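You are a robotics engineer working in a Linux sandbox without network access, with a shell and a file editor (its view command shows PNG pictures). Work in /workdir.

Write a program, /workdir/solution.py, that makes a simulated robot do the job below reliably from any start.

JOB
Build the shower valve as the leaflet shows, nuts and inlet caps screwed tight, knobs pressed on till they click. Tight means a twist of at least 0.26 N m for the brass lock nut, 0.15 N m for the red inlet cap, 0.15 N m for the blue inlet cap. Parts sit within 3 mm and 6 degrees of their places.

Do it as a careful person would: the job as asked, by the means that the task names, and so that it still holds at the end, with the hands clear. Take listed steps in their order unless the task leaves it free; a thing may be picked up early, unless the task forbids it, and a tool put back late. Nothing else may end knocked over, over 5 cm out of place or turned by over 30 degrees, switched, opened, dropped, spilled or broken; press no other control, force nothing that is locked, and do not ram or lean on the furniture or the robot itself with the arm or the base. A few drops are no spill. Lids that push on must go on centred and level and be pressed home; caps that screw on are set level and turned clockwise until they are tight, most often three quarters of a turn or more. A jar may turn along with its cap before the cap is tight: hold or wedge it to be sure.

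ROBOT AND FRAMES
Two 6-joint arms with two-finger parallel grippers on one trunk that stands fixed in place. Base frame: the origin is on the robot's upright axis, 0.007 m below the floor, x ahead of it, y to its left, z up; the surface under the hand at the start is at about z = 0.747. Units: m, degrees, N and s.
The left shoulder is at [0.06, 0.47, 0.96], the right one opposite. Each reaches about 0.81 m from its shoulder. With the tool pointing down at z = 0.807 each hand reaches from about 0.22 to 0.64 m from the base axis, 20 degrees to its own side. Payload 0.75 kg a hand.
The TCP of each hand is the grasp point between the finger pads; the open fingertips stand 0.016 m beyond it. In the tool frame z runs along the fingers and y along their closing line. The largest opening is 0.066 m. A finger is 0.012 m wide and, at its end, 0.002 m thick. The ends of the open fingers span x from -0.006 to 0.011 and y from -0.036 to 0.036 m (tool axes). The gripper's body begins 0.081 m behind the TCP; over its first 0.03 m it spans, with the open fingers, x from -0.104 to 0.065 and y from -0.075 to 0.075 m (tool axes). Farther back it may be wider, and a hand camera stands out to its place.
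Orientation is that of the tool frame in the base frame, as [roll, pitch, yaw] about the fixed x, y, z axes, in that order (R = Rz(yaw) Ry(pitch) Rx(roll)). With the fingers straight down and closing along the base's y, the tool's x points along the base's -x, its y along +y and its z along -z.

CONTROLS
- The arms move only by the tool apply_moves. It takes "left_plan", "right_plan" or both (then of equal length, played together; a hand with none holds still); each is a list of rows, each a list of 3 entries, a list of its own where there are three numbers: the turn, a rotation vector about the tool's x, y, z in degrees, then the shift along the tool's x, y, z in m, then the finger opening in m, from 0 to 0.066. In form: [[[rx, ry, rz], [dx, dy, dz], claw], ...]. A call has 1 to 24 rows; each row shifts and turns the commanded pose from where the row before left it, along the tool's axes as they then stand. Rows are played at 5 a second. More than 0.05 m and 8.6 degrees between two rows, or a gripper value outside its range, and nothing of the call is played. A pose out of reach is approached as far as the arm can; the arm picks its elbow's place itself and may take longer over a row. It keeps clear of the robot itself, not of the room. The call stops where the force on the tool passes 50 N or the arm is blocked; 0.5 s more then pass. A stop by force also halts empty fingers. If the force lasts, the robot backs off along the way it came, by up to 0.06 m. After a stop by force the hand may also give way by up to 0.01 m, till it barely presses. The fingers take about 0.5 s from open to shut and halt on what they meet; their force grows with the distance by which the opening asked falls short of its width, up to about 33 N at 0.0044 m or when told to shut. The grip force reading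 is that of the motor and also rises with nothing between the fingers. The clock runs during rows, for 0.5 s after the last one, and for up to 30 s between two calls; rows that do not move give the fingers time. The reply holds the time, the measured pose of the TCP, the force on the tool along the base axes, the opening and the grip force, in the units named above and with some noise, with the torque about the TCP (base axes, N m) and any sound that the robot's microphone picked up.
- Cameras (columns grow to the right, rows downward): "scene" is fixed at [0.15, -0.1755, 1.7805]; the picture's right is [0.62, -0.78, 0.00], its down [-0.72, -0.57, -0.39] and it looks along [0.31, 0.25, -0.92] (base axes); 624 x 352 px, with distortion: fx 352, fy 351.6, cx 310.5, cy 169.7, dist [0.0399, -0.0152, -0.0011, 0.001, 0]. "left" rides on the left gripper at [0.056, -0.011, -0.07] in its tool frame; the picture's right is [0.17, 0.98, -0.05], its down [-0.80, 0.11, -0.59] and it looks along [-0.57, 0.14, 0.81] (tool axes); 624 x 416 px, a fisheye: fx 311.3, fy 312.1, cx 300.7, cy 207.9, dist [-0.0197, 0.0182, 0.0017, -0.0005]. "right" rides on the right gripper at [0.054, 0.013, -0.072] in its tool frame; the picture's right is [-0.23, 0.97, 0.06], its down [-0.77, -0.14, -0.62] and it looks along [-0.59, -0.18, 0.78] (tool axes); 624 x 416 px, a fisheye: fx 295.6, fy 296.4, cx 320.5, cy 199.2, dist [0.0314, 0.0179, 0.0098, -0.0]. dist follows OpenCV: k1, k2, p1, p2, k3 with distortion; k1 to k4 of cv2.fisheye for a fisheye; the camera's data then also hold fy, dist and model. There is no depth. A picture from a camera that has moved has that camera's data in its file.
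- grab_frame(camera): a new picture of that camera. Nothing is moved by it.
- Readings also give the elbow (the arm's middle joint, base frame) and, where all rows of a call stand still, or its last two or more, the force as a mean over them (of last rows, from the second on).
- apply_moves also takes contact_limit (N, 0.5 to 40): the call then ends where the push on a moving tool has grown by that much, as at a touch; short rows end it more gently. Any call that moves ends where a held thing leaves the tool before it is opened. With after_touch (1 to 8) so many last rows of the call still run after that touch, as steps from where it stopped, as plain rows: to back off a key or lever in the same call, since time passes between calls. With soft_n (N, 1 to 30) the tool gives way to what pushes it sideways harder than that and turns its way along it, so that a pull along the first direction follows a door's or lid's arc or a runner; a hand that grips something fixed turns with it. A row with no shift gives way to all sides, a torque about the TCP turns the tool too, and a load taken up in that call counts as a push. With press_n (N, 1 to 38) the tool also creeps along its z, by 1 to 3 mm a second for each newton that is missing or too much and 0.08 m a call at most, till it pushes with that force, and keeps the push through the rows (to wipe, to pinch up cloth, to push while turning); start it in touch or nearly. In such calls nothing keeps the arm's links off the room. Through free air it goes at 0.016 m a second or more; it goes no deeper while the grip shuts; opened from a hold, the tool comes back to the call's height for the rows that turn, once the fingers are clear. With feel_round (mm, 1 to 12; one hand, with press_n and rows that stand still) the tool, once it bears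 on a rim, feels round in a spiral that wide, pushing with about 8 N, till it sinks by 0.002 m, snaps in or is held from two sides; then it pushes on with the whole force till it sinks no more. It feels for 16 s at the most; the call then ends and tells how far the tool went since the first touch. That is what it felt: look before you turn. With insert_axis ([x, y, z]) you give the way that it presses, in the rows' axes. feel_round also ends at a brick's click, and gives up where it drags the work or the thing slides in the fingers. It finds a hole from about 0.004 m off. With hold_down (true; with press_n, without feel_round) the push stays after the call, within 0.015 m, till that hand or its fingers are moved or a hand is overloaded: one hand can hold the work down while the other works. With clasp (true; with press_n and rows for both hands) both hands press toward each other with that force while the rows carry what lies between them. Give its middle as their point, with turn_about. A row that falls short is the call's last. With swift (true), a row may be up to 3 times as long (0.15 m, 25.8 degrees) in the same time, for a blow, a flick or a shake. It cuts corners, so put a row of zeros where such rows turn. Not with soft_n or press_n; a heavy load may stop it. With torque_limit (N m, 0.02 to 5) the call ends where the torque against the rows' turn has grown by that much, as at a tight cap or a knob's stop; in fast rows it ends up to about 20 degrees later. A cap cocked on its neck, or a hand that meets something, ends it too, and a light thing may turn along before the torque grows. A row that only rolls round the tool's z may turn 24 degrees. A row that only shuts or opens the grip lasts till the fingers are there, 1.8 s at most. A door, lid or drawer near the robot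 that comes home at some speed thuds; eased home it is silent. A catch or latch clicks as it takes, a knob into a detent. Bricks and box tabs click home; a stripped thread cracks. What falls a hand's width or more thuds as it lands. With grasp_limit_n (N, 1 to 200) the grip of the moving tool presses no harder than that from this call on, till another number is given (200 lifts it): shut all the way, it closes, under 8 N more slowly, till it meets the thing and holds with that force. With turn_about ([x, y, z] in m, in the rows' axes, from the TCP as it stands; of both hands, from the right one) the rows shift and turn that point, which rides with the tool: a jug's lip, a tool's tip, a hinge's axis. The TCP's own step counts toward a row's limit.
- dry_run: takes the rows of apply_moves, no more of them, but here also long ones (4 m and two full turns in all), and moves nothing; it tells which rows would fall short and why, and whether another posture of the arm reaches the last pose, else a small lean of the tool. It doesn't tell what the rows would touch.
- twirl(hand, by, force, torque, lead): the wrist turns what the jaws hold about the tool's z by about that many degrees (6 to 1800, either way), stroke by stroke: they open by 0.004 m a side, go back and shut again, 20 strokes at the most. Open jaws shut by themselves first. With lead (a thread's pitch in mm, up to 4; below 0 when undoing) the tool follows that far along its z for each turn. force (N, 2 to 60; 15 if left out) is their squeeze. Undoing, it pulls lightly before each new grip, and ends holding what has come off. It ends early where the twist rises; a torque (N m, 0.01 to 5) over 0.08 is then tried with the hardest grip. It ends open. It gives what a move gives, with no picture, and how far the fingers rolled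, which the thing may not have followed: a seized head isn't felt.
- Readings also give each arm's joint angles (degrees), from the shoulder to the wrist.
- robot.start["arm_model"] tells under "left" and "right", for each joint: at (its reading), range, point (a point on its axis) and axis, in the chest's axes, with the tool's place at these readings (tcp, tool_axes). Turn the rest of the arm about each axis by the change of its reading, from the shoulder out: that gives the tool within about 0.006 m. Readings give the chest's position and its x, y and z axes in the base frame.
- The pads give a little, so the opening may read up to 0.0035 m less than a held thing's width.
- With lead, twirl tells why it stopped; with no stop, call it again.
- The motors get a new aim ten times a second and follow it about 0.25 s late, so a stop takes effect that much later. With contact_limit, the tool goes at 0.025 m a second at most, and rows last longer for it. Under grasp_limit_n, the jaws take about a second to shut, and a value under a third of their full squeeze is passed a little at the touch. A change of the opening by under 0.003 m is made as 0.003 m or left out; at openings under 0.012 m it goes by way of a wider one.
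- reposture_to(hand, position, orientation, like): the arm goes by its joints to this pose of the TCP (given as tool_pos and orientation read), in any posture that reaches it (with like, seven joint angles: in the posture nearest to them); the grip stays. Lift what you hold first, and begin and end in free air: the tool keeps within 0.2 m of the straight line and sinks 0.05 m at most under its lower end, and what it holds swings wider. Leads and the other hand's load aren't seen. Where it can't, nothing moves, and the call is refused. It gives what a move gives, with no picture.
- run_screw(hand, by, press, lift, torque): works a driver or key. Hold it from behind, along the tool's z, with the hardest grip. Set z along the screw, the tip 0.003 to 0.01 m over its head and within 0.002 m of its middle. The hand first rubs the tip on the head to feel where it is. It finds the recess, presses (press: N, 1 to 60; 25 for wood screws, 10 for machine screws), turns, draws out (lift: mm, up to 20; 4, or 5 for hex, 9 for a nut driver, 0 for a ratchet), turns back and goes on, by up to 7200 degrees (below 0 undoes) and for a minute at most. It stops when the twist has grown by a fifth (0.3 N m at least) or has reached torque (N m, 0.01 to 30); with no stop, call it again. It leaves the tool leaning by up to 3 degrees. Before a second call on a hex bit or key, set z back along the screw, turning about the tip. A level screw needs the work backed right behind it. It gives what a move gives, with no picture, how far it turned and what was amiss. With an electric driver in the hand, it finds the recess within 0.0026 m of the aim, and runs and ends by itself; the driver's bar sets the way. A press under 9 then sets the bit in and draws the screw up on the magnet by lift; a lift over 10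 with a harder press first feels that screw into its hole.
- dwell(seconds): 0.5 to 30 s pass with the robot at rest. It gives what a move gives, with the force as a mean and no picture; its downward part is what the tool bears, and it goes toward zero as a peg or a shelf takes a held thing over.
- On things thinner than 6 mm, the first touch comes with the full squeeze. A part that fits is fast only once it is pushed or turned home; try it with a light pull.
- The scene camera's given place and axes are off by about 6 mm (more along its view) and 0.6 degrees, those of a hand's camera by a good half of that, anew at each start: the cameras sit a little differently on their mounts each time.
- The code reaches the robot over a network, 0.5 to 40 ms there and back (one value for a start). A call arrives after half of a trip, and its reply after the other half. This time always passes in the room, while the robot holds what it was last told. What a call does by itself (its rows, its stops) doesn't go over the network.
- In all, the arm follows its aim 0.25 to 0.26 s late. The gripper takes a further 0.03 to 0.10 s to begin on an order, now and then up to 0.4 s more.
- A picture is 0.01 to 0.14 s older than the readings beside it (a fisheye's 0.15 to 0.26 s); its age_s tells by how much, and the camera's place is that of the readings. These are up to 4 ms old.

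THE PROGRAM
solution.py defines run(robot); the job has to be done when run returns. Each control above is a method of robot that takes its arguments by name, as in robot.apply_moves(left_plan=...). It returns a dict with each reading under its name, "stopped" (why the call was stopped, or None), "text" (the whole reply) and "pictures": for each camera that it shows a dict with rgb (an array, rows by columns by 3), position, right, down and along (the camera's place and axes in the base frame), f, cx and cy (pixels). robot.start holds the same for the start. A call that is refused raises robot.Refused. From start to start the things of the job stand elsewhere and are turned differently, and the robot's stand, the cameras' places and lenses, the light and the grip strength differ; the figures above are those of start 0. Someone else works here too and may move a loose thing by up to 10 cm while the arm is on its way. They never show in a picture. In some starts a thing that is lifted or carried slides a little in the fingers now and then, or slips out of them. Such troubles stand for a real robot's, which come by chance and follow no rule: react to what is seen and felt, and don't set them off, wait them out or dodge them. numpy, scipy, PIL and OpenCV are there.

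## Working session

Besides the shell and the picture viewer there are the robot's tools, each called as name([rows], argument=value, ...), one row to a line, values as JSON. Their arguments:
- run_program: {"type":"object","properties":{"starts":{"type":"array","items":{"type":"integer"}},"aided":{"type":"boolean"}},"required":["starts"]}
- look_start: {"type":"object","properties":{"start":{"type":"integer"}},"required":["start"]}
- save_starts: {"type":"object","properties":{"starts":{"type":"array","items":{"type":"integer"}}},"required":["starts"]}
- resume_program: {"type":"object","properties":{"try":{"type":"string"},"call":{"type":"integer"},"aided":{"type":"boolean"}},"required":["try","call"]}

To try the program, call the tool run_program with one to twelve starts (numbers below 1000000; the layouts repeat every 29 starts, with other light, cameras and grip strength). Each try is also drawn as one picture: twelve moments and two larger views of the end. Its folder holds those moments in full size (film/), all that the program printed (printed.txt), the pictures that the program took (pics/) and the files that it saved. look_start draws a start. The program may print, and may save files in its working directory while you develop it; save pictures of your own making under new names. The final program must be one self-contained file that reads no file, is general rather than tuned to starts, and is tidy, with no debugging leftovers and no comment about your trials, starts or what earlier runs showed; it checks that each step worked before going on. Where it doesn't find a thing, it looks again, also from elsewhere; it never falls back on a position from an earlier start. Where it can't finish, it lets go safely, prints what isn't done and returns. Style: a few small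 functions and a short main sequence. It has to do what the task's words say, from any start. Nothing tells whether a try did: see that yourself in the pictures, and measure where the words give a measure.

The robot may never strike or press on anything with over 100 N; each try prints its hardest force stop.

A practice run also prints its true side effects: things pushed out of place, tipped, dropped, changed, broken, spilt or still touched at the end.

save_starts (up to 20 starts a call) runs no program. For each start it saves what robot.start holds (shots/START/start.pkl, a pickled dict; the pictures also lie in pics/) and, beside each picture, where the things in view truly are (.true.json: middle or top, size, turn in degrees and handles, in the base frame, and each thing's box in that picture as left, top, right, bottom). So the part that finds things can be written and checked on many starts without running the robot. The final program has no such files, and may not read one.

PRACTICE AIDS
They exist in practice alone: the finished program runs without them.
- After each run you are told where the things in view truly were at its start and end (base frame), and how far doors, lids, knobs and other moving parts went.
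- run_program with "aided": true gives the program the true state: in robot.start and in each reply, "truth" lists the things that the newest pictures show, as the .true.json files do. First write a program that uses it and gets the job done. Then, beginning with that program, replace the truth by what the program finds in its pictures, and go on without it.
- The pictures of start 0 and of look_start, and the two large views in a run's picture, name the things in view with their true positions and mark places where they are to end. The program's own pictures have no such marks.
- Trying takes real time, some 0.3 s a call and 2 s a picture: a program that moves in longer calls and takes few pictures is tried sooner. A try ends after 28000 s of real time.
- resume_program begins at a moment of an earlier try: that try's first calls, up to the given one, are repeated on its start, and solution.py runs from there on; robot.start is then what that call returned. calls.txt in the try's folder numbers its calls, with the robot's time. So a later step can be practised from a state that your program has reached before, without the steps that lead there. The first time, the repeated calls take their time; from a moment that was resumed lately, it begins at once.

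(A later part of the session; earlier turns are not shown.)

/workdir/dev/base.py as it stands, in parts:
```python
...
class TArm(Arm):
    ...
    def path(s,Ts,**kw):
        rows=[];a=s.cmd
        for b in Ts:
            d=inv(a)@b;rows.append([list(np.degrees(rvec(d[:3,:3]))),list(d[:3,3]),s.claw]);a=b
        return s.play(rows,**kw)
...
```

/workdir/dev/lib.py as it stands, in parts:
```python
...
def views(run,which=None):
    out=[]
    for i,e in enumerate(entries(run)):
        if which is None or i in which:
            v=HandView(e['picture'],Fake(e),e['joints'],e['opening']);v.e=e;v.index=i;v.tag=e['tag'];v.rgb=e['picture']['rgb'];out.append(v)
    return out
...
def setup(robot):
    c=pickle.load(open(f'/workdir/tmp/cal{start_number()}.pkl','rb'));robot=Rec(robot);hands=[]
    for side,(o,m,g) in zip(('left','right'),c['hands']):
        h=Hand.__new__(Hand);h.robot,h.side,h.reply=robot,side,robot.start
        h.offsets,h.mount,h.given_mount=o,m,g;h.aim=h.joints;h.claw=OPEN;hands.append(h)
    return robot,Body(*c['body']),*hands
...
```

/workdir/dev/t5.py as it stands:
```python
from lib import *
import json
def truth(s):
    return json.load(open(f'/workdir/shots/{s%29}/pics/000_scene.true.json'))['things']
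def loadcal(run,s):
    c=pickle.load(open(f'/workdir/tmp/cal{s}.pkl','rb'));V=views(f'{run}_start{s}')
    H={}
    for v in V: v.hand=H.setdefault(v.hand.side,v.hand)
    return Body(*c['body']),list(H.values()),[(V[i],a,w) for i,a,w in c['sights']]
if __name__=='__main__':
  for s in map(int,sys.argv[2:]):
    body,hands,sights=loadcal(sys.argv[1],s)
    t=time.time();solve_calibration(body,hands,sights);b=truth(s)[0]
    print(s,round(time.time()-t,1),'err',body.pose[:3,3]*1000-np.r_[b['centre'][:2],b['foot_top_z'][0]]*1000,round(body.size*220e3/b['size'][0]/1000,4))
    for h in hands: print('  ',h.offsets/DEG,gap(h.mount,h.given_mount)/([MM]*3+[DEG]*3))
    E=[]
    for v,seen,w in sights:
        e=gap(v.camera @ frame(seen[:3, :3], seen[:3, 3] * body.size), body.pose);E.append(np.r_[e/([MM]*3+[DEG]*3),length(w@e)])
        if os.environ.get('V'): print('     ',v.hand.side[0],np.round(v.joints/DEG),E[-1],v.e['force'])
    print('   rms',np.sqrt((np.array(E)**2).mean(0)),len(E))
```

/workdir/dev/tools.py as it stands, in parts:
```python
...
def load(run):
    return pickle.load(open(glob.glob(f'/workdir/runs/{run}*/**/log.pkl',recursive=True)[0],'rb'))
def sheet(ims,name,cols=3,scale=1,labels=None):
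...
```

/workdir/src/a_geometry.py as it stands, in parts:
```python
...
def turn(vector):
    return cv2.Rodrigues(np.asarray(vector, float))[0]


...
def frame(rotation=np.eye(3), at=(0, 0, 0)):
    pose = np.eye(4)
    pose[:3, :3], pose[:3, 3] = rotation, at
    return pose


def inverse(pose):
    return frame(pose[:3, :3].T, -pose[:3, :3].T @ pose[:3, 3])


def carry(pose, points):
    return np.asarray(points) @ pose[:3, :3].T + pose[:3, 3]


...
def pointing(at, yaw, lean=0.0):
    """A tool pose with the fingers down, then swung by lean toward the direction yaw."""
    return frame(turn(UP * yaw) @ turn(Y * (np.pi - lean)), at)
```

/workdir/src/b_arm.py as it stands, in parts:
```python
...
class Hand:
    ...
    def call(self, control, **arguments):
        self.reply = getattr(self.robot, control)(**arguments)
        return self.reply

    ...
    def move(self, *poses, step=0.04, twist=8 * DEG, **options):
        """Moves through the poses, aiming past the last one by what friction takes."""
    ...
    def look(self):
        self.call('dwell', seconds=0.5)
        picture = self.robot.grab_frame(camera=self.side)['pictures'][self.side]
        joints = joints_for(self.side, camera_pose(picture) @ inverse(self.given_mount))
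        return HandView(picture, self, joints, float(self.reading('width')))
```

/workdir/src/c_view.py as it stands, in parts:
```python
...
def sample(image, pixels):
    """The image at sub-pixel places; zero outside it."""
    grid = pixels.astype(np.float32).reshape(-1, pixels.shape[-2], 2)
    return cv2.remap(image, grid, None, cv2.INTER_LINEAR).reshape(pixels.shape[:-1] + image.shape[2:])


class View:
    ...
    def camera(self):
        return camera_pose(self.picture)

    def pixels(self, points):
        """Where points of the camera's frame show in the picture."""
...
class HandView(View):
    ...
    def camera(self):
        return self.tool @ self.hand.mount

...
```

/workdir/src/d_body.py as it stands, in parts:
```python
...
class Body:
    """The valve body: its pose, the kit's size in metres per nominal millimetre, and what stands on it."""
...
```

run_program(starts=[0,1,3,5,7,8,14,20,22,23])

```text
start 0: the program ran to its end; ended at 142 s after 114 calls; force stops 0; side effects: none; picture: runs/014_start0/film.png
truly, at the start (base frame, m): shower valve body middle [0.425, 0.056, 0.775], turned -16.0 degrees; flow cartridge middle [0.682, 0.405, 0.784], turned -157.0 degrees; chrome sleeve middle [0.416, -0.236, 0.778], turned 49.0 degrees; trim ring middle [0.357, -0.177, 0.76], turned -148.0 degrees; thermostat cartridge middle [0.635, 0.36, 0.792], turned -172.0 degrees; chrome sleeve middle [0.642, -0.321, 0.769], turned 0.0 degrees; trim ring middle [0.314, -0.253, 0.76], turned -167.0 degrees; flow cartridge middle [0.657, 0.249, 0.784], turned -14.0 degrees; chrome sleeve middle [0.49, -0.384, 0.778], turned 104.0 degrees; trim ring middle [0.3, -0.323, 0.76], turned -73.0 degrees; temperature stop ring middle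 [0.417, 0.398, 0.761], turned -18.0 degrees; inlet strainer middle [0.465, 0.261, 0.775], turned 91.0 degrees; inlet strainer middle [0.486, 0.364, 0.775], turned 51.0 degrees; brass lock nut middle [0.441, 0.307, 0.763], turned 52.0 degrees; flow knob middle [0.47, -0.185, 0.769], turned 83.0 degrees; brass lock nut middle [0.4, 0.243, 0.763], turned -112.0 degrees
truly, at the end (base frame, m): shower valve body middle [0.425, 0.056, 0.775], turned -16.0 degrees; flow cartridge middle [0.682, 0.405, 0.784], turned -157.0 degrees; chrome sleeve middle [0.416, -0.236, 0.778], turned 49.0 degrees; trim ring middle [0.357, -0.177, 0.76], turned -148.0 degrees; thermostat cartridge middle [0.635, 0.36, 0.792], turned -172.0 degrees; chrome sleeve middle [0.642, -0.321, 0.769], turned 0.0 degrees; trim ring middle [0.314, -0.253, 0.76], turned -167.0 degrees; flow cartridge middle [0.657, 0.249, 0.784], turned -14.0 degrees; chrome sleeve middle [0.49, -0.384, 0.778], turned 104.0 degrees; trim ring middle [0.3, -0.323, 0.76], turned -73.0 degrees; temperature stop ring middle [0.417, 0.398, 0.761], turned -18.0 degrees; inlet strainer middle [0.465, 0.261, 0.775], turned 91.0 degrees; inlet strainer middle [0.486, 0.364, 0.775], turned 51.0 degrees; brass lock nut middle [0.441, 0.307, 0.763], turned 52.0 degrees; flow knob middle [0.47, -0.185, 0.769], turned 83.0 degrees; brass lock nut middle [0.4, 0.243, 0.763], turned -112.0 degrees
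12 22

start 1: the program ran to its end; ended at 144 s after 114 calls; force stops 0; side effects: none; picture: runs/014_start1/film.png
truly, at the start (base frame, m): shower valve body middle [0.482, -0.028, 0.777], turned 16.0 degrees; flow cartridge middle [0.678, 0.279, 0.786], turned -67.0 degrees; chrome sleeve middle [0.654, -0.261, 0.779], turned 65.0 degrees; trim ring middle [0.454, -0.265, 0.761], turned -87.0 degrees; thermostat cartridge middle [0.693, 0.176, 0.786], turned -94.0 degrees; chrome sleeve middle [0.708, -0.424, 0.771], turned -1.0 degrees; trim ring middle [0.432, -0.34, 0.761], turned -72.0 degrees; flow cartridge middle [0.731, 0.274, 0.786], turned -157.0 degrees; chrome sleeve middle [0.597, -0.451, 0.779], turned 98.0 degrees; trim ring middle [0.411, -0.472, 0.76], turned -24.0 degrees; temperature stop ring middle [0.497, 0.25, 0.762], turned -13.0 degrees; inlet strainer middle [0.454, 0.176, 0.777], turned -88.0 degrees; inlet strainer middle [0.481, 0.162, 0.777], turned 6.0 degrees; brass lock nut middle [0.559, 0.285, 0.764], turned 76.0 degrees; flow knob middle [0.54, -0.254, 0.77], turned -10.0 degrees; brass lock nut middle [0.444, 0.318, 0.764], turned -84.0 degrees
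truly, at the end (base frame, m): shower valve body middle [0.482, -0.028, 0.777], turned 16.0 degrees; flow cartridge middle [0.678, 0.279, 0.786], turned -67.0 degrees; chrome sleeve middle [0.654, -0.261, 0.779], turned 65.0 degrees; trim ring middle [0.454, -0.265, 0.761], turned -87.0 degrees; thermostat cartridge middle [0.693, 0.176, 0.786], turned -94.0 degrees; chrome sleeve middle [0.708, -0.424, 0.771], turned -1.0 degrees; trim ring middle [0.432, -0.34, 0.761], turned -72.0 degrees; flow cartridge middle [0.731, 0.274, 0.786], turned -157.0 degrees; chrome sleeve middle [0.597, -0.451, 0.779], turned 98.0 degrees; trim ring middle [0.411, -0.472, 0.76], turned -24.0 degrees; temperature stop ring middle [0.497, 0.25, 0.762], turned -13.0 degrees; inlet strainer middle [0.454, 0.176, 0.777], turned -88.0 degrees; inlet strainer middle [0.481, 0.162, 0.777], turned 6.0 degrees; brass lock nut middle [0.559, 0.285, 0.764], turned 76.0 degrees; flow knob middle [0.54, -0.254, 0.77], turned -10.0 degrees; brass lock nut middle [0.444, 0.318, 0.764], turned -84.0 degrees
12 24

start 3: the program ran to its end; ended at 139 s after 114 calls; force stops 0; side effects: none; picture: runs/014_start3/film.png
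truly, at the start (base frame, m): shower valve body middle [0.437, 0.067, 0.777], turned -156.0 degrees; flow cartridge middle [0.704, 0.404, 0.786], turned -179.0 degrees; chrome sleeve middle [0.429, -0.177, 0.78], turned -23.0 degrees; trim ring middle [0.328, -0.088, 0.763], turned -78.0 degrees; thermostat cartridge middle [0.555, 0.328, 0.794], turned 167.0 degrees; chrome sleeve middle [0.644, -0.155, 0.771], turned -13.0 degrees; trim ring middle [0.353, -0.175, 0.763], turned 172.0 degrees; flow cartridge middle [0.574, 0.311, 0.786], turned 137.0 degrees; chrome sleeve middle [0.541, -0.248, 0.78], turned 130.0 degrees; trim ring middle [0.368, -0.255, 0.763], turned -51.0 degrees; temperature stop ring middle [0.3, 0.353, 0.754], turned -5.0 degrees; inlet strainer middle [0.375, 0.521, 0.769], turned -58.0 degrees; inlet strainer middle [0.381, 0.401, 0.777], turned 7.0 degrees; brass lock nut middle [0.479, 0.507, 0.765], turned -117.0 degrees; flow knob middle [0.394, -0.103, 0.771], turned -20.0 degrees; brass lock nut middle [0.351, 0.276, 0.762], turned 16.0 degrees
truly, at the end (base frame, m): shower valve body middle [0.437, 0.067, 0.777], turned -156.0 degrees; flow cartridge middle [0.704, 0.404, 0.786], turned -179.0 degrees; chrome sleeve middle [0.429, -0.177, 0.78], turned -23.0 degrees; trim ring middle [0.328, -0.088, 0.763], turned -78.0 degrees; thermostat cartridge middle [0.555, 0.328, 0.794], turned 167.0 degrees; chrome sleeve middle [0.644, -0.155, 0.771], turned -13.0 degrees; trim ring middle [0.353, -0.175, 0.763], turned 172.0 degrees; flow cartridge middle [0.574, 0.311, 0.786], turned 137.0 degrees; chrome sleeve middle [0.541, -0.248, 0.78], turned 130.0 degrees; trim ring middle [0.368, -0.255, 0.763], turned -51.0 degrees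; temperature stop ring middle [0.3, 0.353, 0.754], turned -5.0 degrees; inlet strainer middle [0.375, 0.521, 0.769], turned -58.0 degrees; inlet strainer middle [0.381, 0.401, 0.777], turned 7.0 degrees; brass lock nut middle [0.479, 0.507, 0.765], turned -117.0 degrees; flow knob middle [0.394, -0.103, 0.771], turned -20.0 degrees; brass lock nut middle [0.351, 0.276, 0.762], turned 16.0 degrees
12 24

start 5: the program ran to its end; ended at 144 s after 114 calls; force stops 0; side effects: none; picture: runs/014_start5/film.png
truly, at the start (base frame, m): shower valve body middle [0.504, -0.01, 0.765], turned 13.0 degrees; flow cartridge middle [0.643, 0.409, 0.775], turned -43.0 degrees; chrome sleeve middle [0.661, -0.235, 0.767], turned 47.0 degrees; trim ring middle [0.469, -0.158, 0.748], turned 29.0 degrees; thermostat cartridge middle [0.739, 0.257, 0.775], turned 61.0 degrees; chrome sleeve middle [0.718, -0.294, 0.758], turned 140.0 degrees; trim ring middle [0.465, -0.266, 0.748], turned 136.0 degrees; flow cartridge middle [0.583, 0.397, 0.784], turned 161.0 degrees; chrome sleeve middle [0.674, -0.389, 0.764], turned -96.0 degrees; trim ring middle [0.415, -0.345, 0.748], turned -79.0 degrees; temperature stop ring middle [0.57, 0.191, 0.749], turned 73.0 degrees; inlet strainer middle [0.545, 0.215, 0.765], turned 55.0 degrees; inlet strainer middle [0.426, 0.191, 0.765], turned 24.0 degrees; brass lock nut middle [0.524, 0.391, 0.752], turned -125.0 degrees; flow knob middle [0.55, -0.158, 0.757], turned 30.0 degrees; brass lock nut middle [0.43, 0.138, 0.752], turned -12.0 degrees
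truly, at the end (base frame, m): shower valve body middle [0.504, -0.01, 0.765], turned 13.0 degrees; flow cartridge middle [0.643, 0.409, 0.775], turned -43.0 degrees; chrome sleeve middle [0.661, -0.235, 0.767], turned 47.0 degrees; trim ring middle [0.469, -0.158, 0.748], turned 29.0 degrees; thermostat cartridge middle [0.739, 0.257, 0.775], turned 61.0 degrees; chrome sleeve middle [0.718, -0.294, 0.758], turned 140.0 degrees; trim ring middle [0.465, -0.266, 0.748], turned 136.0 degrees; flow cartridge middle [0.583, 0.397, 0.784], turned 161.0 degrees; chrome sleeve middle [0.674, -0.389, 0.764], turned -96.0 degrees; trim ring middle [0.415, -0.345, 0.748], turned -79.0 degrees; temperature stop ring middle [0.57, 0.191, 0.749], turned 73.0 degrees; inlet strainer middle [0.545, 0.215, 0.765], turned 55.0 degrees; inlet strainer middle [0.426, 0.191, 0.765], turned 24.0 degrees; brass lock nut middle [0.524, 0.391, 0.752], turned -125.0 degrees; flow knob middle [0.55, -0.158, 0.757], turned 30.0 degrees; brass lock nut middle [0.43, 0.138, 0.752], turned -12.0 degrees
12 24

start 7: the program ran to its end; ended at 141 s after 114 calls; force stops 0; side effects: none; picture: runs/014_start7/film.png
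truly, at the start (base frame, m): shower valve body middle [0.543, -0.003, 0.77], turned 173.0 degrees; flow cartridge middle [0.597, 0.347, 0.788], turned 115.0 degrees; chrome sleeve middle [0.716, -0.337, 0.763], turned 167.0 degrees; trim ring middle [0.408, -0.124, 0.751], turned 153.0 degrees; thermostat cartridge middle [0.773, 0.411, 0.779], turned 97.0 degrees; chrome sleeve middle [0.497, -0.252, 0.772], turned 35.0 degrees; trim ring middle [0.393, -0.22, 0.753], turned 179.0 degrees; flow cartridge middle [0.757, 0.321, 0.779], turned 132.0 degrees; chrome sleeve middle [0.614, -0.415, 0.763], turned -160.0 degrees; trim ring middle [0.383, -0.323, 0.753], turned -169.0 degrees; temperature stop ring middle [0.506, 0.231, 0.754], turned -148.0 degrees; inlet strainer middle [0.409, 0.253, 0.77], turned 130.0 degrees; inlet strainer middle [0.405, 0.424, 0.77], turned 140.0 degrees; brass lock nut middle [0.449, 0.319, 0.756], turned 128.0 degrees; flow knob middle [0.508, -0.18, 0.762], turned -165.0 degrees; brass lock nut middle [0.549, 0.413, 0.756], turned 44.0 degrees
truly, at the end (base frame, m): shower valve body middle [0.543, -0.003, 0.77], turned 173.0 degrees; flow cartridge middle [0.597, 0.347, 0.788], turned 115.0 degrees; chrome sleeve middle [0.716, -0.337, 0.763], turned 167.0 degrees; trim ring middle [0.408, -0.124, 0.751], turned 153.0 degrees; thermostat cartridge middle [0.773, 0.411, 0.779], turned 97.0 degrees; chrome sleeve middle [0.497, -0.252, 0.772], turned 35.0 degrees; trim ring middle [0.393, -0.22, 0.753], turned 179.0 degrees; flow cartridge middle [0.757, 0.321, 0.779], turned 132.0 degrees; chrome sleeve middle [0.614, -0.415, 0.763], turned -160.0 degrees; trim ring middle [0.383, -0.323, 0.753], turned -169.0 degrees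; temperature stop ring middle [0.506, 0.231, 0.754], turned -148.0 degrees; inlet strainer middle [0.409, 0.253, 0.77], turned 130.0 degrees; inlet strainer middle [0.405, 0.424, 0.77], turned 140.0 degrees; brass lock nut middle [0.449, 0.319, 0.756], turned 128.0 degrees; flow knob middle [0.508, -0.18, 0.762], turned -165.0 degrees; brass lock nut middle [0.549, 0.413, 0.756], turned 44.0 degrees
11 23

start 8: the program ran to its end; ended at 148 s after 114 calls; force stops 0; side effects: none; picture: runs/014_start8/film.png
truly, at the start (base frame, m): shower valve body middle [0.416, 0.008, 0.779], turned 27.0 degrees; flow cartridge middle [0.604, 0.412, 0.789], turned 120.0 degrees; chrome sleeve middle [0.665, -0.249, 0.772], turned -52.0 degrees; trim ring middle [0.387, -0.16, 0.761], turned 163.0 degrees; thermostat cartridge middle [0.561, 0.424, 0.759], turned 97.0 degrees; chrome sleeve middle [0.533, -0.283, 0.781], turned -26.0 degrees; trim ring middle [0.367, -0.253, 0.761], turned 5.0 degrees; flow cartridge middle [0.501, 0.385, 0.798], turned -32.0 degrees; chrome sleeve middle [0.566, -0.366, 0.772], turned 55.0 degrees; trim ring middle [0.407, -0.385, 0.753], turned 109.0 degrees; temperature stop ring middle [0.341, 0.345, 0.763], turned -138.0 degrees; inlet strainer middle [0.27, 0.309, 0.779], turned -176.0 degrees; inlet strainer middle [0.4, 0.358, 0.779], turned 54.0 degrees; brass lock nut middle [0.414, 0.285, 0.765], turned -45.0 degrees; flow knob middle [0.443, -0.131, 0.771], turned 107.0 degrees; brass lock nut middle [0.306, 0.41, 0.765], turned -63.0 degrees
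truly, at the end (base frame, m): shower valve body middle [0.416, 0.008, 0.779], turned 27.0 degrees; flow cartridge middle [0.604, 0.412, 0.789], turned 120.0 degrees; chrome sleeve middle [0.665, -0.249, 0.772], turned -52.0 degrees; trim ring middle [0.387, -0.16, 0.761], turned 163.0 degrees; thermostat cartridge middle [0.561, 0.424, 0.759], turned 97.0 degrees; chrome sleeve middle [0.533, -0.283, 0.781], turned -26.0 degrees; trim ring middle [0.367, -0.253, 0.761], turned 5.0 degrees; flow cartridge middle [0.501, 0.385, 0.798], turned -32.0 degrees; chrome sleeve middle [0.566, -0.366, 0.772], turned 55.0 degrees; trim ring middle [0.407, -0.385, 0.753], turned 109.0 degrees; temperature stop ring middle [0.341, 0.345, 0.763], turned -138.0 degrees; inlet strainer middle [0.27, 0.309, 0.779], turned -176.0 degrees; inlet strainer middle [0.4, 0.358, 0.779], turned 54.0 degrees; brass lock nut middle [0.414, 0.285, 0.765], turned -45.0 degrees; flow knob middle [0.443, -0.131, 0.771], turned 107.0 degrees; brass lock nut middle [0.306, 0.41, 0.765], turned -63.0 degrees
12 23

start 14: the program ran to its end; ended at 143 s after 115 calls; force stops 0; side effects: none; picture: runs/014_start14/film.png
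truly, at the start (base frame, m): shower valve body middle [0.37, -0.02, 0.769], turned -164.0 degrees; flow cartridge middle [0.513, 0.301, 0.788], turned -7.0 degrees; chrome sleeve middle [0.356, -0.279, 0.772], turned 142.0 degrees; trim ring middle [0.311, -0.196, 0.753], turned 150.0 degrees; thermostat cartridge middle [0.63, 0.234, 0.779], turned -142.0 degrees; chrome sleeve middle [0.563, -0.322, 0.762], turned 178.0 degrees; trim ring middle [0.27, -0.268, 0.753], turned 97.0 degrees; flow cartridge middle [0.487, 0.249, 0.788], turned 18.0 degrees; chrome sleeve middle [0.51, -0.479, 0.762], turned -16.0 degrees; trim ring middle [0.257, -0.386, 0.753], turned -109.0 degrees; temperature stop ring middle [0.435, 0.171, 0.753], turned -44.0 degrees; inlet strainer middle [0.297, 0.346, 0.769], turned 136.0 degrees; inlet strainer middle [0.288, 0.373, 0.769], turned -31.0 degrees; brass lock nut middle [0.423, 0.337, 0.756], turned -141.0 degrees; flow knob middle [0.381, -0.195, 0.762], turned -113.0 degrees; brass lock nut middle [0.522, 0.396, 0.753], turned -29.0 degrees
truly, at the end (base frame, m): shower valve body middle [0.37, -0.02, 0.769], turned -164.0 degrees; flow cartridge middle [0.513, 0.301, 0.788], turned -7.0 degrees; chrome sleeve middle [0.356, -0.279, 0.772], turned 142.0 degrees; trim ring middle [0.311, -0.196, 0.753], turned 150.0 degrees; thermostat cartridge middle [0.63, 0.234, 0.779], turned -142.0 degrees; chrome sleeve middle [0.563, -0.322, 0.762], turned 178.0 degrees; trim ring middle [0.27, -0.268, 0.753], turned 97.0 degrees; flow cartridge middle [0.487, 0.249, 0.788], turned 18.0 degrees; chrome sleeve middle [0.51, -0.479, 0.762], turned -16.0 degrees; trim ring middle [0.257, -0.386, 0.753], turned -109.0 degrees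; temperature stop ring middle [0.435, 0.171, 0.753], turned -44.0 degrees; inlet strainer middle [0.297, 0.346, 0.769], turned 136.0 degrees; inlet strainer middle [0.288, 0.373, 0.769], turned -31.0 degrees; brass lock nut middle [0.423, 0.337, 0.756], turned -141.0 degrees; flow knob middle [0.381, -0.195, 0.762], turned -113.0 degrees; brass lock nut middle [0.522, 0.396, 0.753], turned -29.0 degrees
12 24

start 20: the program ran to its end; ended at 141 s after 114 calls; force stops 0; side effects: none; picture: runs/014_start20/film.png
truly, at the start (base frame, m): shower valve body middle [0.448, 0.101, 0.762], turned -168.0 degrees; flow cartridge middle [0.64, 0.402, 0.771], turned -148.0 degrees; chrome sleeve middle [0.523, -0.16, 0.765], turned 133.0 degrees; trim ring middle [0.322, -0.108, 0.747], turned 70.0 degrees; thermostat cartridge middle [0.496, 0.426, 0.779], turned -45.0 degrees; chrome sleeve middle [0.613, -0.236, 0.756], turned -161.0 degrees; trim ring middle [0.332, -0.186, 0.747], turned 3.0 degrees; flow cartridge middle [0.572, 0.321, 0.779], turned -154.0 degrees; chrome sleeve middle [0.526, -0.365, 0.756], turned 142.0 degrees; trim ring middle [0.326, -0.294, 0.747], turned 172.0 degrees; temperature stop ring middle [0.387, 0.422, 0.747], turned -25.0 degrees; inlet strainer middle [0.331, 0.47, 0.762], turned 68.0 degrees; inlet strainer middle [0.33, 0.499, 0.753], turned 21.0 degrees; brass lock nut middle [0.442, 0.474, 0.75], turned 45.0 degrees; flow knob middle [0.438, -0.192, 0.755], turned 36.0 degrees; brass lock nut middle [0.426, 0.348, 0.75], turned -3.0 degrees
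truly, at the end (base frame, m): shower valve body middle [0.448, 0.101, 0.762], turned -168.0 degrees; flow cartridge middle [0.64, 0.402, 0.771], turned -148.0 degrees; chrome sleeve middle [0.523, -0.16, 0.765], turned 133.0 degrees; trim ring middle [0.322, -0.108, 0.747], turned 70.0 degrees; thermostat cartridge middle [0.496, 0.426, 0.779], turned -45.0 degrees; chrome sleeve middle [0.613, -0.236, 0.756], turned -161.0 degrees; trim ring middle [0.332, -0.186, 0.747], turned 3.0 degrees; flow cartridge middle [0.572, 0.321, 0.779], turned -154.0 degrees; chrome sleeve middle [0.526, -0.365, 0.756], turned 142.0 degrees; trim ring middle [0.326, -0.294, 0.747], turned 172.0 degrees; temperature stop ring middle [0.387, 0.422, 0.747], turned -25.0 degrees; inlet strainer middle [0.331, 0.47, 0.762], turned 68.0 degrees; inlet strainer middle [0.33, 0.499, 0.753], turned 21.0 degrees; brass lock nut middle [0.442, 0.474, 0.75], turned 45.0 degrees; flow knob middle [0.438, -0.192, 0.755], turned 36.0 degrees; brass lock nut middle [0.426, 0.348, 0.75], turned -3.0 degrees
12 24

start 22: the program ran to its end; ended at 139 s after 114 calls; force stops 0; side effects: none; picture: runs/014_start22/film.png
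truly, at the start (base frame, m): shower valve body middle [0.372, 0.139, 0.78], turned -81.0 degrees; flow cartridge middle [0.461, 0.507, 0.799], turned 165.0 degrees; chrome sleeve middle [0.61, 0.0, 0.773], turned 19.0 degrees; trim ring middle [0.408, -0.098, 0.763], turned -167.0 degrees; thermostat cartridge middle [0.522, 0.491, 0.79], turned -124.0 degrees; chrome sleeve middle [0.672, -0.079, 0.773], turned 118.0 degrees; trim ring middle [0.425, -0.172, 0.763], turned -105.0 degrees; flow cartridge middle [0.53, 0.404, 0.79], turned -162.0 degrees; chrome sleeve middle [0.659, -0.264, 0.773], turned 140.0 degrees; trim ring middle [0.456, -0.238, 0.763], turned -153.0 degrees; temperature stop ring middle [0.343, 0.333, 0.764], turned -27.0 degrees; inlet strainer middle [0.327, 0.523, 0.78], turned -175.0 degrees; inlet strainer middle [0.286, 0.401, 0.78], turned -16.0 degrees; brass lock nut middle [0.241, 0.526, 0.766], turned -88.0 degrees; flow knob middle [0.485, -0.041, 0.773], turned 99.0 degrees; brass lock nut middle [0.247, 0.353, 0.766], turned -30.0 degrees
truly, at the end (base frame, m): shower valve body middle [0.372, 0.139, 0.78], turned -81.0 degrees; flow cartridge middle [0.461, 0.507, 0.799], turned 165.0 degrees; chrome sleeve middle [0.61, 0.0, 0.773], turned 19.0 degrees; trim ring middle [0.408, -0.098, 0.763], turned -167.0 degrees; thermostat cartridge middle [0.522, 0.491, 0.79], turned -124.0 degrees; chrome sleeve middle [0.672, -0.079, 0.773], turned 118.0 degrees; trim ring middle [0.425, -0.172, 0.763], turned -105.0 degrees; flow cartridge middle [0.53, 0.404, 0.79], turned -162.0 degrees; chrome sleeve middle [0.659, -0.264, 0.773], turned 140.0 degrees; trim ring middle [0.456, -0.238, 0.763], turned -153.0 degrees; temperature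 stop ring middle [0.343, 0.333, 0.764], turned -27.0 degrees; inlet strainer middle [0.327, 0.523, 0.78], turned -175.0 degrees; inlet strainer middle [0.286, 0.401, 0.78], turned -16.0 degrees; brass lock nut middle [0.241, 0.526, 0.766], turned -88.0 degrees; flow knob middle [0.485, -0.041, 0.773], turned 99.0 degrees; brass lock nut middle [0.247, 0.353, 0.766], turned -30.0 degrees
12 24

start 23: the program ran to its end; ended at 147 s after 114 calls; force stops 0; side effects: none; picture: runs/014_start23/film.png
truly, at the start (base frame, m): shower valve body middle [0.443, 0.016, 0.767], turned -73.0 degrees; flow cartridge middle [0.495, 0.294, 0.786], turned 41.0 degrees; chrome sleeve middle [0.736, -0.253, 0.761], turned -94.0 degrees; trim ring middle [0.374, -0.197, 0.75], turned -160.0 degrees; thermostat cartridge middle [0.512, 0.416, 0.786], turned 70.0 degrees; chrome sleeve middle [0.579, -0.15, 0.769], turned -150.0 degrees; trim ring middle [0.4, -0.275, 0.75], turned 65.0 degrees; flow cartridge middle [0.623, 0.298, 0.747], turned -76.0 degrees; chrome sleeve middle [0.566, -0.339, 0.769], turned -67.0 degrees; trim ring middle [0.368, -0.412, 0.746], turned -85.0 degrees; temperature stop ring middle [0.383, 0.175, 0.751], turned 17.0 degrees; inlet strainer middle [0.5, 0.213, 0.767], turned 139.0 degrees; inlet strainer middle [0.308, 0.255, 0.767], turned -117.0 degrees; brass lock nut middle [0.436, 0.374, 0.754], turned -13.0 degrees; flow knob middle [0.477, -0.182, 0.759], turned 81.0 degrees; brass lock nut middle [0.427, 0.227, 0.754], turned 103.0 degrees
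truly, at the end (base frame, m): shower valve body middle [0.443, 0.016, 0.767], turned -73.0 degrees; flow cartridge middle [0.495, 0.294, 0.786], turned 41.0 degrees; chrome sleeve middle [0.736, -0.253, 0.761], turned -94.0 degrees; trim ring middle [0.374, -0.197, 0.75], turned -160.0 degrees; thermostat cartridge middle [0.512, 0.416, 0.786], turned 70.0 degrees; chrome sleeve middle [0.579, -0.15, 0.769], turned -150.0 degrees; trim ring middle [0.4, -0.275, 0.75], turned 65.0 degrees; flow cartridge middle [0.623, 0.298, 0.747], turned -76.0 degrees; chrome sleeve middle [0.566, -0.339, 0.769], turned -67.0 degrees; trim ring middle [0.368, -0.412, 0.746], turned -85.0 degrees; temperature stop ring middle [0.383, 0.175, 0.751], turned 17.0 degrees; inlet strainer middle [0.5, 0.213, 0.767], turned 139.0 degrees; inlet strainer middle [0.308, 0.255, 0.767], turned -117.0 degrees; brass lock nut middle [0.436, 0.374, 0.754], turned -13.0 degrees; flow knob middle [0.477, -0.182, 0.759], turned 81.0 degrees; brass lock nut middle [0.427, 0.227, 0.754], turned 103.0 degrees
12 24
```

```bash
cd /workdir/dev; python3 t5.py 014 0 1 3 5 7 8 14 20 22 23
```

```text
0 0.6 err [4.43 0.7  1.59] 0.9977
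   [ 0.55 -0.01 -0.26 -0.54 -0.01  0.48] [-0.6   0.04  3.26 -0.11 -0.2   0.  ]
   [-0.11 -0.29 -0.18  0.69 -1.15  2.17] [-2.47 -2.15 -1.84  0.01 -0.56  0.03]
   rms [0.16 0.19 0.29 0.12 0.1  0.05 1.62] 22
1 0.7 err [ 9.69 -1.41  4.01] 1.0004
   [-0.62 -0.21 -0.3   1.56 -2.57 -1.05] [-2.34 -1.78  4.9  -0.18 -0.14  0.01]
   [-2.22 -0.42 -0.51  4.7  -0.04 -0.59] [ 1.47 -1.07  4.59  0.02 -0.2   0.  ]
   rms [0.19 0.17 0.3  0.12 0.08 0.06 1.75] 24
3 0.5 err [-3.61 -0.97  1.97] 0.9957
   [ 0.03 -0.97  0.97 -0.11  0.27  1.06] [ 4.62 -0.11 -4.75  0.05 -0.13  0.  ]
   [ 0.35 -0.21 -0.09 -0.64  0.94 -1.07] [-4.37 -3.16  4.45 -0.17 -0.24  0.01]
   rms [0.2  0.18 0.31 0.12 0.09 0.06 1.63] 24
5 0.7 err [2.77 2.49 2.69] 0.9992
   [ 1.5  -0.01 -0.64 -2.92  1.74 -0.77] [ 1.35  1.67  2.51  0.42 -0.34 -0.02]
   [ 1.2  -0.47  0.37 -2.6  -1.88  0.56] [-2.35 -2.71  0.77 -0.27 -0.65  0.01]
   rms [0.16 0.12 0.22 0.13 0.09 0.05 1.46] 24
7 0.7 err [-6.91  1.85  0.63] 1.0
   [-0.85  0.49 -0.37  3.63  2.9  -1.06] [-5.71  4.31  2.63 -0.18 -0.16 -0.02]
   [ 0.89  0.09 -0.13 -1.41  1.25  1.12] [ 1.13  3.44 -1.98 -0.1  -0.55 -0.01]
   rms [0.35 0.53 0.31 0.14 0.08 0.1  2.86] 23
8 0.8 err [-5.26 -0.9   0.6 ] 0.9971
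   [-0.12 -0.26  0.25  0.21  0.94 -2.53] [ 4.61 -3.6  -0.87 -0.14 -0.08 -0.  ]
   [-0.   -0.26  0.24 -0.37  1.48 -2.62] [-1.83 -0.36  0.71  0.42 -0.47 -0.02]
   rms [0.18 0.18 0.34 0.13 0.08 0.05 1.63] 23
14 0.6 err [ 1.11 -0.83  0.67] 0.9966
   [-0.98 -0.11  0.06  1.87 -1.35 -0.48] [ 0.25  3.35  6.9  -0.44 -0.19 -0.02]
   [-0.07  0.21 -0.39 -0.22  0.61 -3.44] [-1.44 -1.1  -3.   -0.15 -0.59 -0.02]
   rms [0.19 0.18 0.21 0.2  0.1  0.05 2.09] 24
20 0.6 err [10.98 -0.67  4.75] 0.9951
   [ 1.06 -0.52 -0.43 -2.28 -1.35  2.88] [ 0.74 -1.62  2.72  0.19 -0.19  0.03]
   [ 0.12 -0.45 -0.14 -0.5  -1.9   0.99] [ 0.11  0.6  -4.32  0.04 -0.44  0.  ]
   rms [0.16 0.14 0.28 0.11 0.08 0.06 1.59] 24
22 0.6 err [11.09 -5.14  1.96] 0.9999
   [-0.41 -0.44 -0.19 -0.95 -3.85  2.18] [-0.54 -1.85  6.16 -0.37 -0.26  0.03]
   [-0.98 -0.6   0.71 -0.34 -0.68 -2.86] [-1.76 -0.06  4.09 -0.12 -0.16 -0.02]
   rms [0.17 0.18 0.23 0.09 0.14 0.05 1.77] 24
23 0.8 err [-5.21 -0.93 -4.19] 0.9994
   [-0.31  0.04  0.82  1.    0.07  2.89] [ 2.51  0.02  1.05  0.08 -0.02  0.02]
   [ 0.14  0.64 -0.11 -0.38  0.86  0.46] [-1.69 -3.34  4.35  0.15 -0.07  0.02]
   rms [0.21 0.31 0.28 0.13 0.13 0.06 1.9 ] 24
```

```bash
cd /workdir/dev; cat >> lib.py <<'E'
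def surveyviews(s,run='014'):
    c=pickle.load(open(f'/workdir/tmp/cal{s}.pkl','rb'));V=[v for v in views(f'{run}_start{s}') if v.tag=='survey']
    for v in V: v.hand.offsets,v.hand.mount,_=c['hands'][v.hand.side=='right']
    return Body(*c['body']),V
E
cat > t13.py <<'E'
from lib import *
sel=((8,2),(23,2),(20,4),(3,5),(5,7),(22,8))
sheet([surveyviews(s)[1][i].rgb[:300] for s,i in sel],'a',cols=2,labels=sel,scale=1.2)
E
python3 t13.py
```

```text
(no output)
```

View /workdir/tmp/a.png

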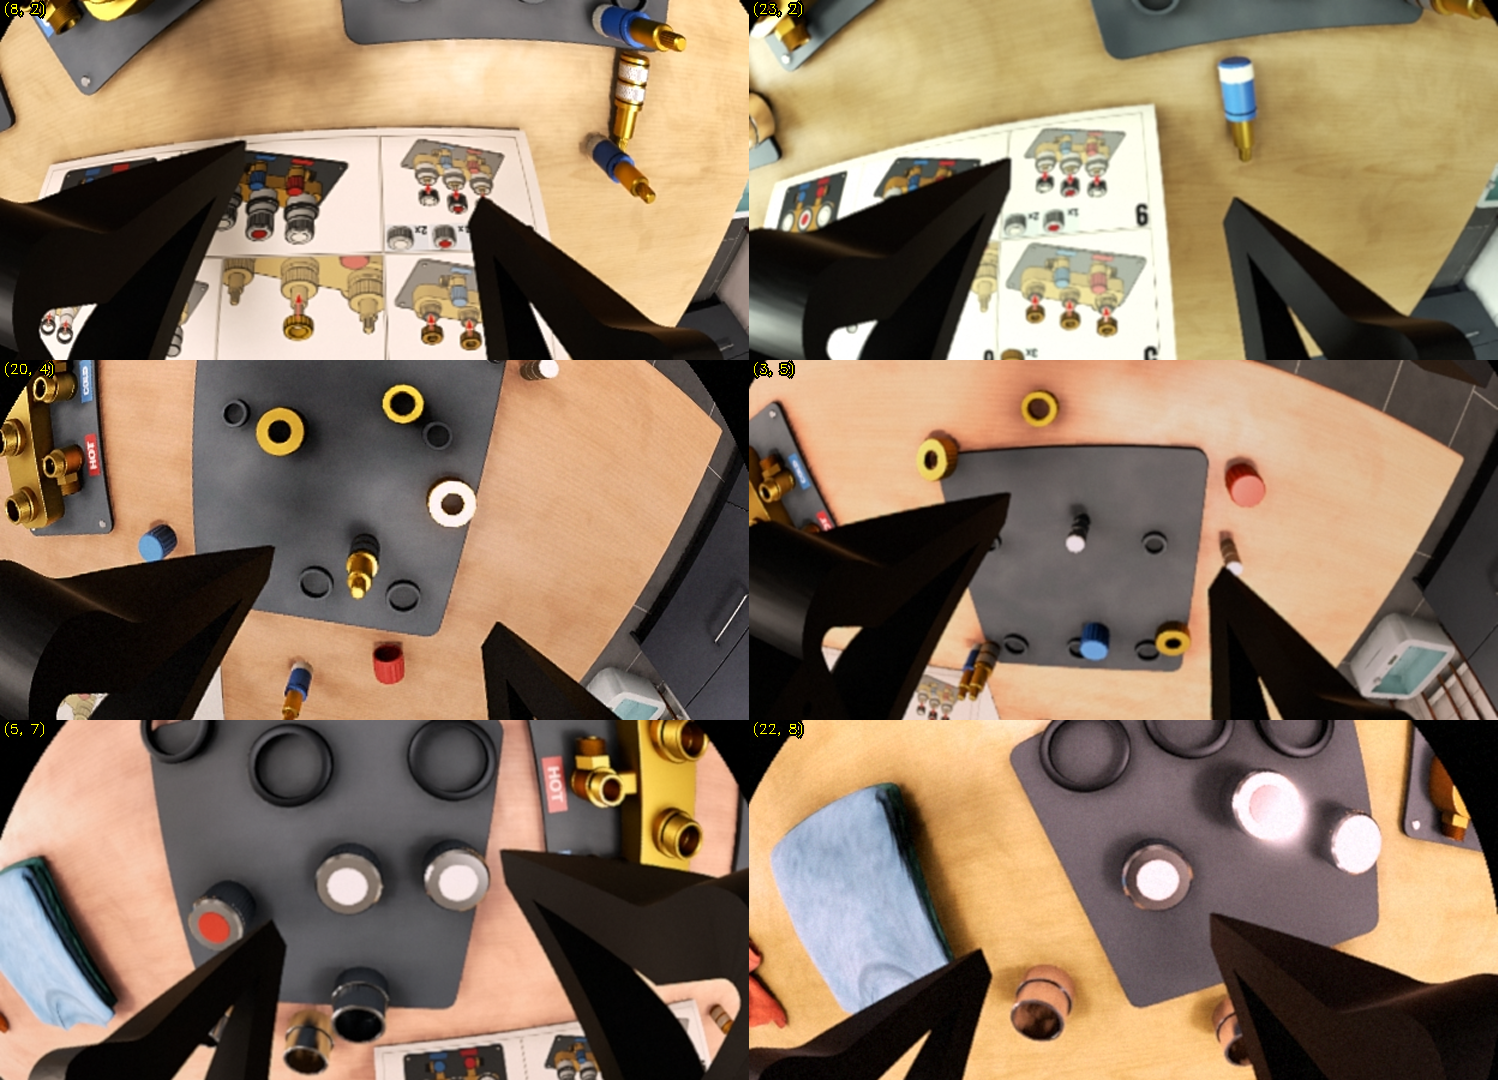

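```bash
cd /workdir; cat > solution.py <<'E'
import sys
sys.path.insert(0,'/workdir/dev')
from exp import *
def run(robot):
    robot,body,L,R=setup(robot)
    ims=[]
    P=pointing([0.56,0.0,0.93],75*DEG,80*DEG)
    R.move(pointing([0.5,-0.2,0.98],75*DEG,30*DEG),P)
    c=carry(P,[0,0,-0.035])
    L.move(pointing(c+[-0.01,0.06,0.12],-70*DEG,14*DEG))
    for roll,w in ((0,0.066),(0,0.02),(80,0.0)):
        R.claw=w;R.move(P@frame(turn(UP*roll*DEG)));R.call('dwell',seconds=1);v=L.look(('fingers',R.pose,w));print(R.joints/DEG,carry(inverse(R.pose),v.camera[:3,3]))
        s=3.5;us=np.arange(-80,80,1/s);zs=np.arange(-125,25,1/s)
        G=(us[None,:,None]*(X if roll else Y)+zs[:,None,None]*UP)*MM
        im=sample(np.float32(v.picture['rgb']),v.pixels(carry(inverse(v.camera)@R.pose,G)));im=(255*(im/255)**0.55).astype(np.uint8)
        for z in range(-120,25,10): y=int((z+125)*s);im[y,::5]=(0,255,255);cv2.putText(im,str(z),(0,y),0,0.35,(0,255,255))
        for u in range(-70,80,10): x=int((u+80)*s);im[::5,x]=(0,255,255);cv2.putText(im,str(u),(x-8,520),0,0.35,(0,255,255))
        ims.append(im)
    sheet(ims,'a')
E
```

```text
(no output)
```

resume_program(try="014_start0", call=114)

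```text
start 0: the program ran to its end; ended at 165 s after 15 calls; force stops 0; side effects: none; picture: runs/015_start0/film.png
truly, at the start (base frame, m): shower valve body middle [0.425, 0.056, 0.775], turned -16.0 degrees; flow cartridge middle [0.682, 0.405, 0.784], turned -157.0 degrees; chrome sleeve middle [0.416, -0.236, 0.778], turned 49.0 degrees; trim ring middle [0.357, -0.177, 0.76], turned -148.0 degrees; thermostat cartridge middle [0.635, 0.36, 0.792], turned -172.0 degrees; chrome sleeve middle [0.642, -0.321, 0.769], turned 0.0 degrees; trim ring middle [0.314, -0.253, 0.76], turned -167.0 degrees; flow cartridge middle [0.657, 0.249, 0.784], turned -14.0 degrees; chrome sleeve middle [0.49, -0.384, 0.778], turned 104.0 degrees; trim ring middle [0.3, -0.323, 0.76], turned -73.0 degrees; temperature stop ring middle [0.417, 0.398, 0.761], turned -18.0 degrees; inlet strainer middle [0.465, 0.261, 0.775], turned 91.0 degrees; inlet strainer middle [0.486, 0.364, 0.775], turned 51.0 degrees; brass lock nut middle [0.441, 0.307, 0.763], turned 52.0 degrees; flow knob middle [0.47, -0.185, 0.769], turned 83.0 degrees; brass lock nut middle [0.4, 0.243, 0.763], turned -112.0 degrees
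truly, at the end (base frame, m): shower valve body middle [0.425, 0.056, 0.775], turned -16.0 degrees; flow cartridge middle [0.682, 0.405, 0.784], turned -157.0 degrees; chrome sleeve middle [0.416, -0.236, 0.778], turned 49.0 degrees; trim ring middle [0.357, -0.177, 0.76], turned -148.0 degrees; thermostat cartridge middle [0.635, 0.36, 0.792], turned -172.0 degrees; chrome sleeve middle [0.642, -0.321, 0.769], turned 0.0 degrees; trim ring middle [0.314, -0.253, 0.76], turned -167.0 degrees; flow cartridge middle [0.657, 0.249, 0.784], turned -14.0 degrees; chrome sleeve middle [0.49, -0.384, 0.778], turned 104.0 degrees; trim ring middle [0.3, -0.323, 0.76], turned -73.0 degrees; temperature stop ring middle [0.417, 0.398, 0.761], turned -18.0 degrees; inlet strainer middle [0.465, 0.261, 0.775], turned 91.0 degrees; inlet strainer middle [0.486, 0.364, 0.775], turned 51.0 degrees; brass lock nut middle [0.441, 0.307, 0.763], turned 52.0 degrees; flow knob middle [0.47, -0.185, 0.769], turned 83.0 degrees; brass lock nut middle [0.4, 0.243, 0.763], turned -112.0 degrees
   # 3 apply_moves ['left hand out of reach, approached as far as the arm can: row 18 (row 18: the arm is stretched; short by 0.006 m and 1.0 degrees)']
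[  32.11   49.88   69.44  105.92   45.33 -123.98] [-0.15  0.13  0.08]
[  32.09   49.92   69.61  106.02   45.97 -124.03] [-0.15  0.13  0.08]
[ 31.93  49.76  70.1  105.42  45.78 -43.36] [0.1  0.18 0.08]
```

View /workdir/tmp/a.png

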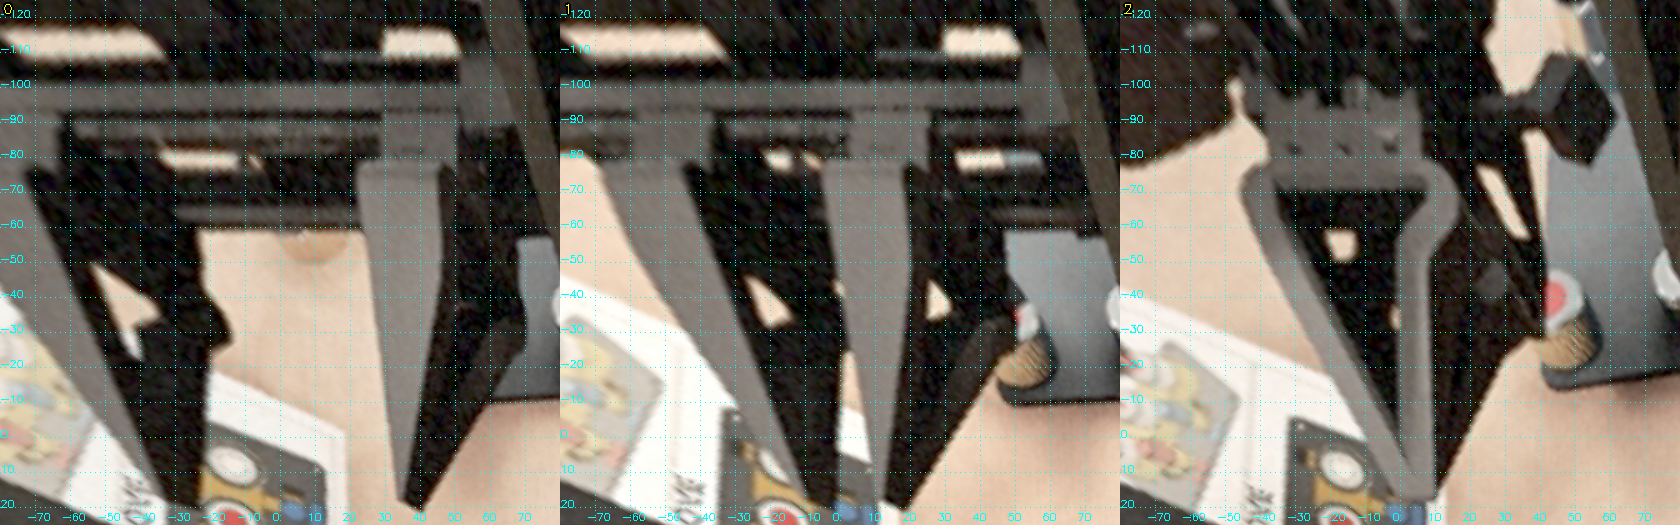

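```bash
cd /workdir/dev; cat > t13.py <<'E'
from lib import *
V=[v for v in views('014_start1') if v.hand.side=='right']
m=np.mean([v.rgb for v in V],0);im=(255*(m/m.max())**0.5).astype(np.uint8)[130:]
im=cv2.resize(im,None,fx=2.5,fy=2.5,interpolation=cv2.INTER_CUBIC)
for x in range(0,624,20): im[::6,int((x+.5)*2.5)]=(0,255,255);cv2.putText(im,str(x),(int(x*2.5)-10,10),0,0.35,(0,0,0))
for y in range(140,416,20): im[int((y-129.5)*2.5),::6]=(0,255,255);cv2.putText(im,str(y),(0,int((y-130)*2.5)),0,0.35,(255,255,0))
sheet([im],'a',cols=1)
E
python3 t13.py
```

```text
(no output)
```

View /workdir/tmp/a.png

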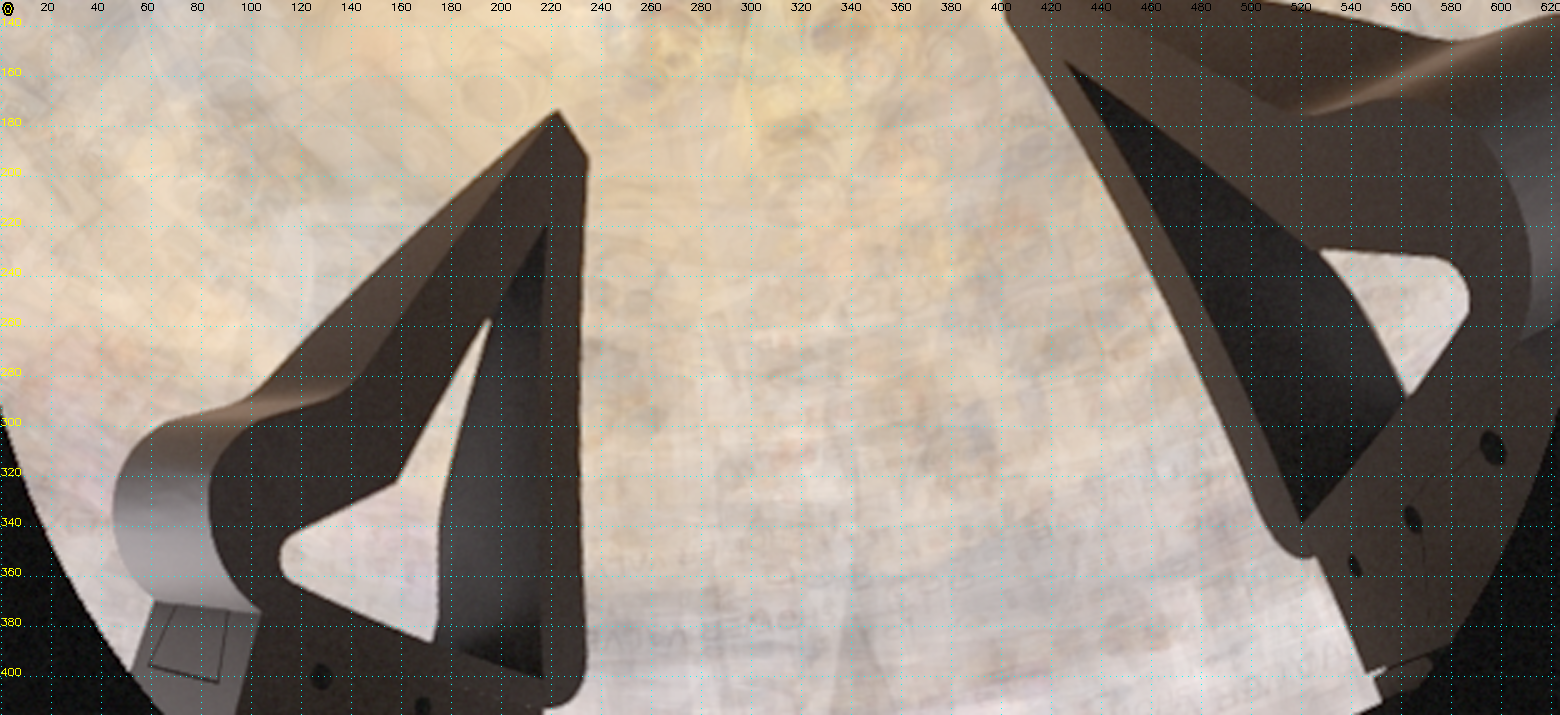

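```bash
cd /workdir/dev; cat > t13.py <<'E'
from lib import *
V=[v for v in views('014_start1') if v.hand.side=='right'];v=V[-1];M=inverse(v.hand.mount);print(v.hand.mount[:3,3]*1000,v.opening)
px=lambda p:v.pixels(carry(M,np.array(p)*MM))
for u in ((223,173),(235,193),(136,286),(100,299),(83,330),(103,373),(233,402)):
    r=least_squares(lambda x:px([x[0],-33.3,x[1]])-u,[0,0]);print(u,r.x,px([r.x[0],33.3,r.x[1]]))
for a,b in (((136,286),(521,175)),((98,290),(583,146)),((217,220),(426,154)),((216,401),(520,338))):
    r=least_squares(lambda x:np.r_[px(x*[1,-1,1])-a,px(x)-b],[0,33,0]);print(r.x,r.fun)
E
python3 t13.py
```

```text
[ 52.04  10.81 -69.6 ] 0.066
(223, 173) [ 8.4  15.29] [396.91 114.21]
(235, 193) [-1.42 14.64] [401.7  138.77]
(136, 286) [ 23.7 -43.7] [504.89 181.09]
(100, 299) [ 29.88 -50.49] [541.63 175.75]
(83, 330) [ 30.68 -56.8 ] [578.61 206.23]
(103, 373) [ 24.72 -61.65] [585.34 274.48]
(233, 402) [-14.69 -57.89] [496.88 349.23]
[ 18.83  40.93 -39.18] [-0.05 -0.21  0.06  0.16]
[ 17.25  62.07 -35.99] [-0.12 -0.52  0.13  0.38]
[ 2.23 35.53 -3.28] [-0.02 -0.05  0.01  0.04]
[-17.1   40.73 -57.13] [ 0.   -0.1   0.03  0.08]
```

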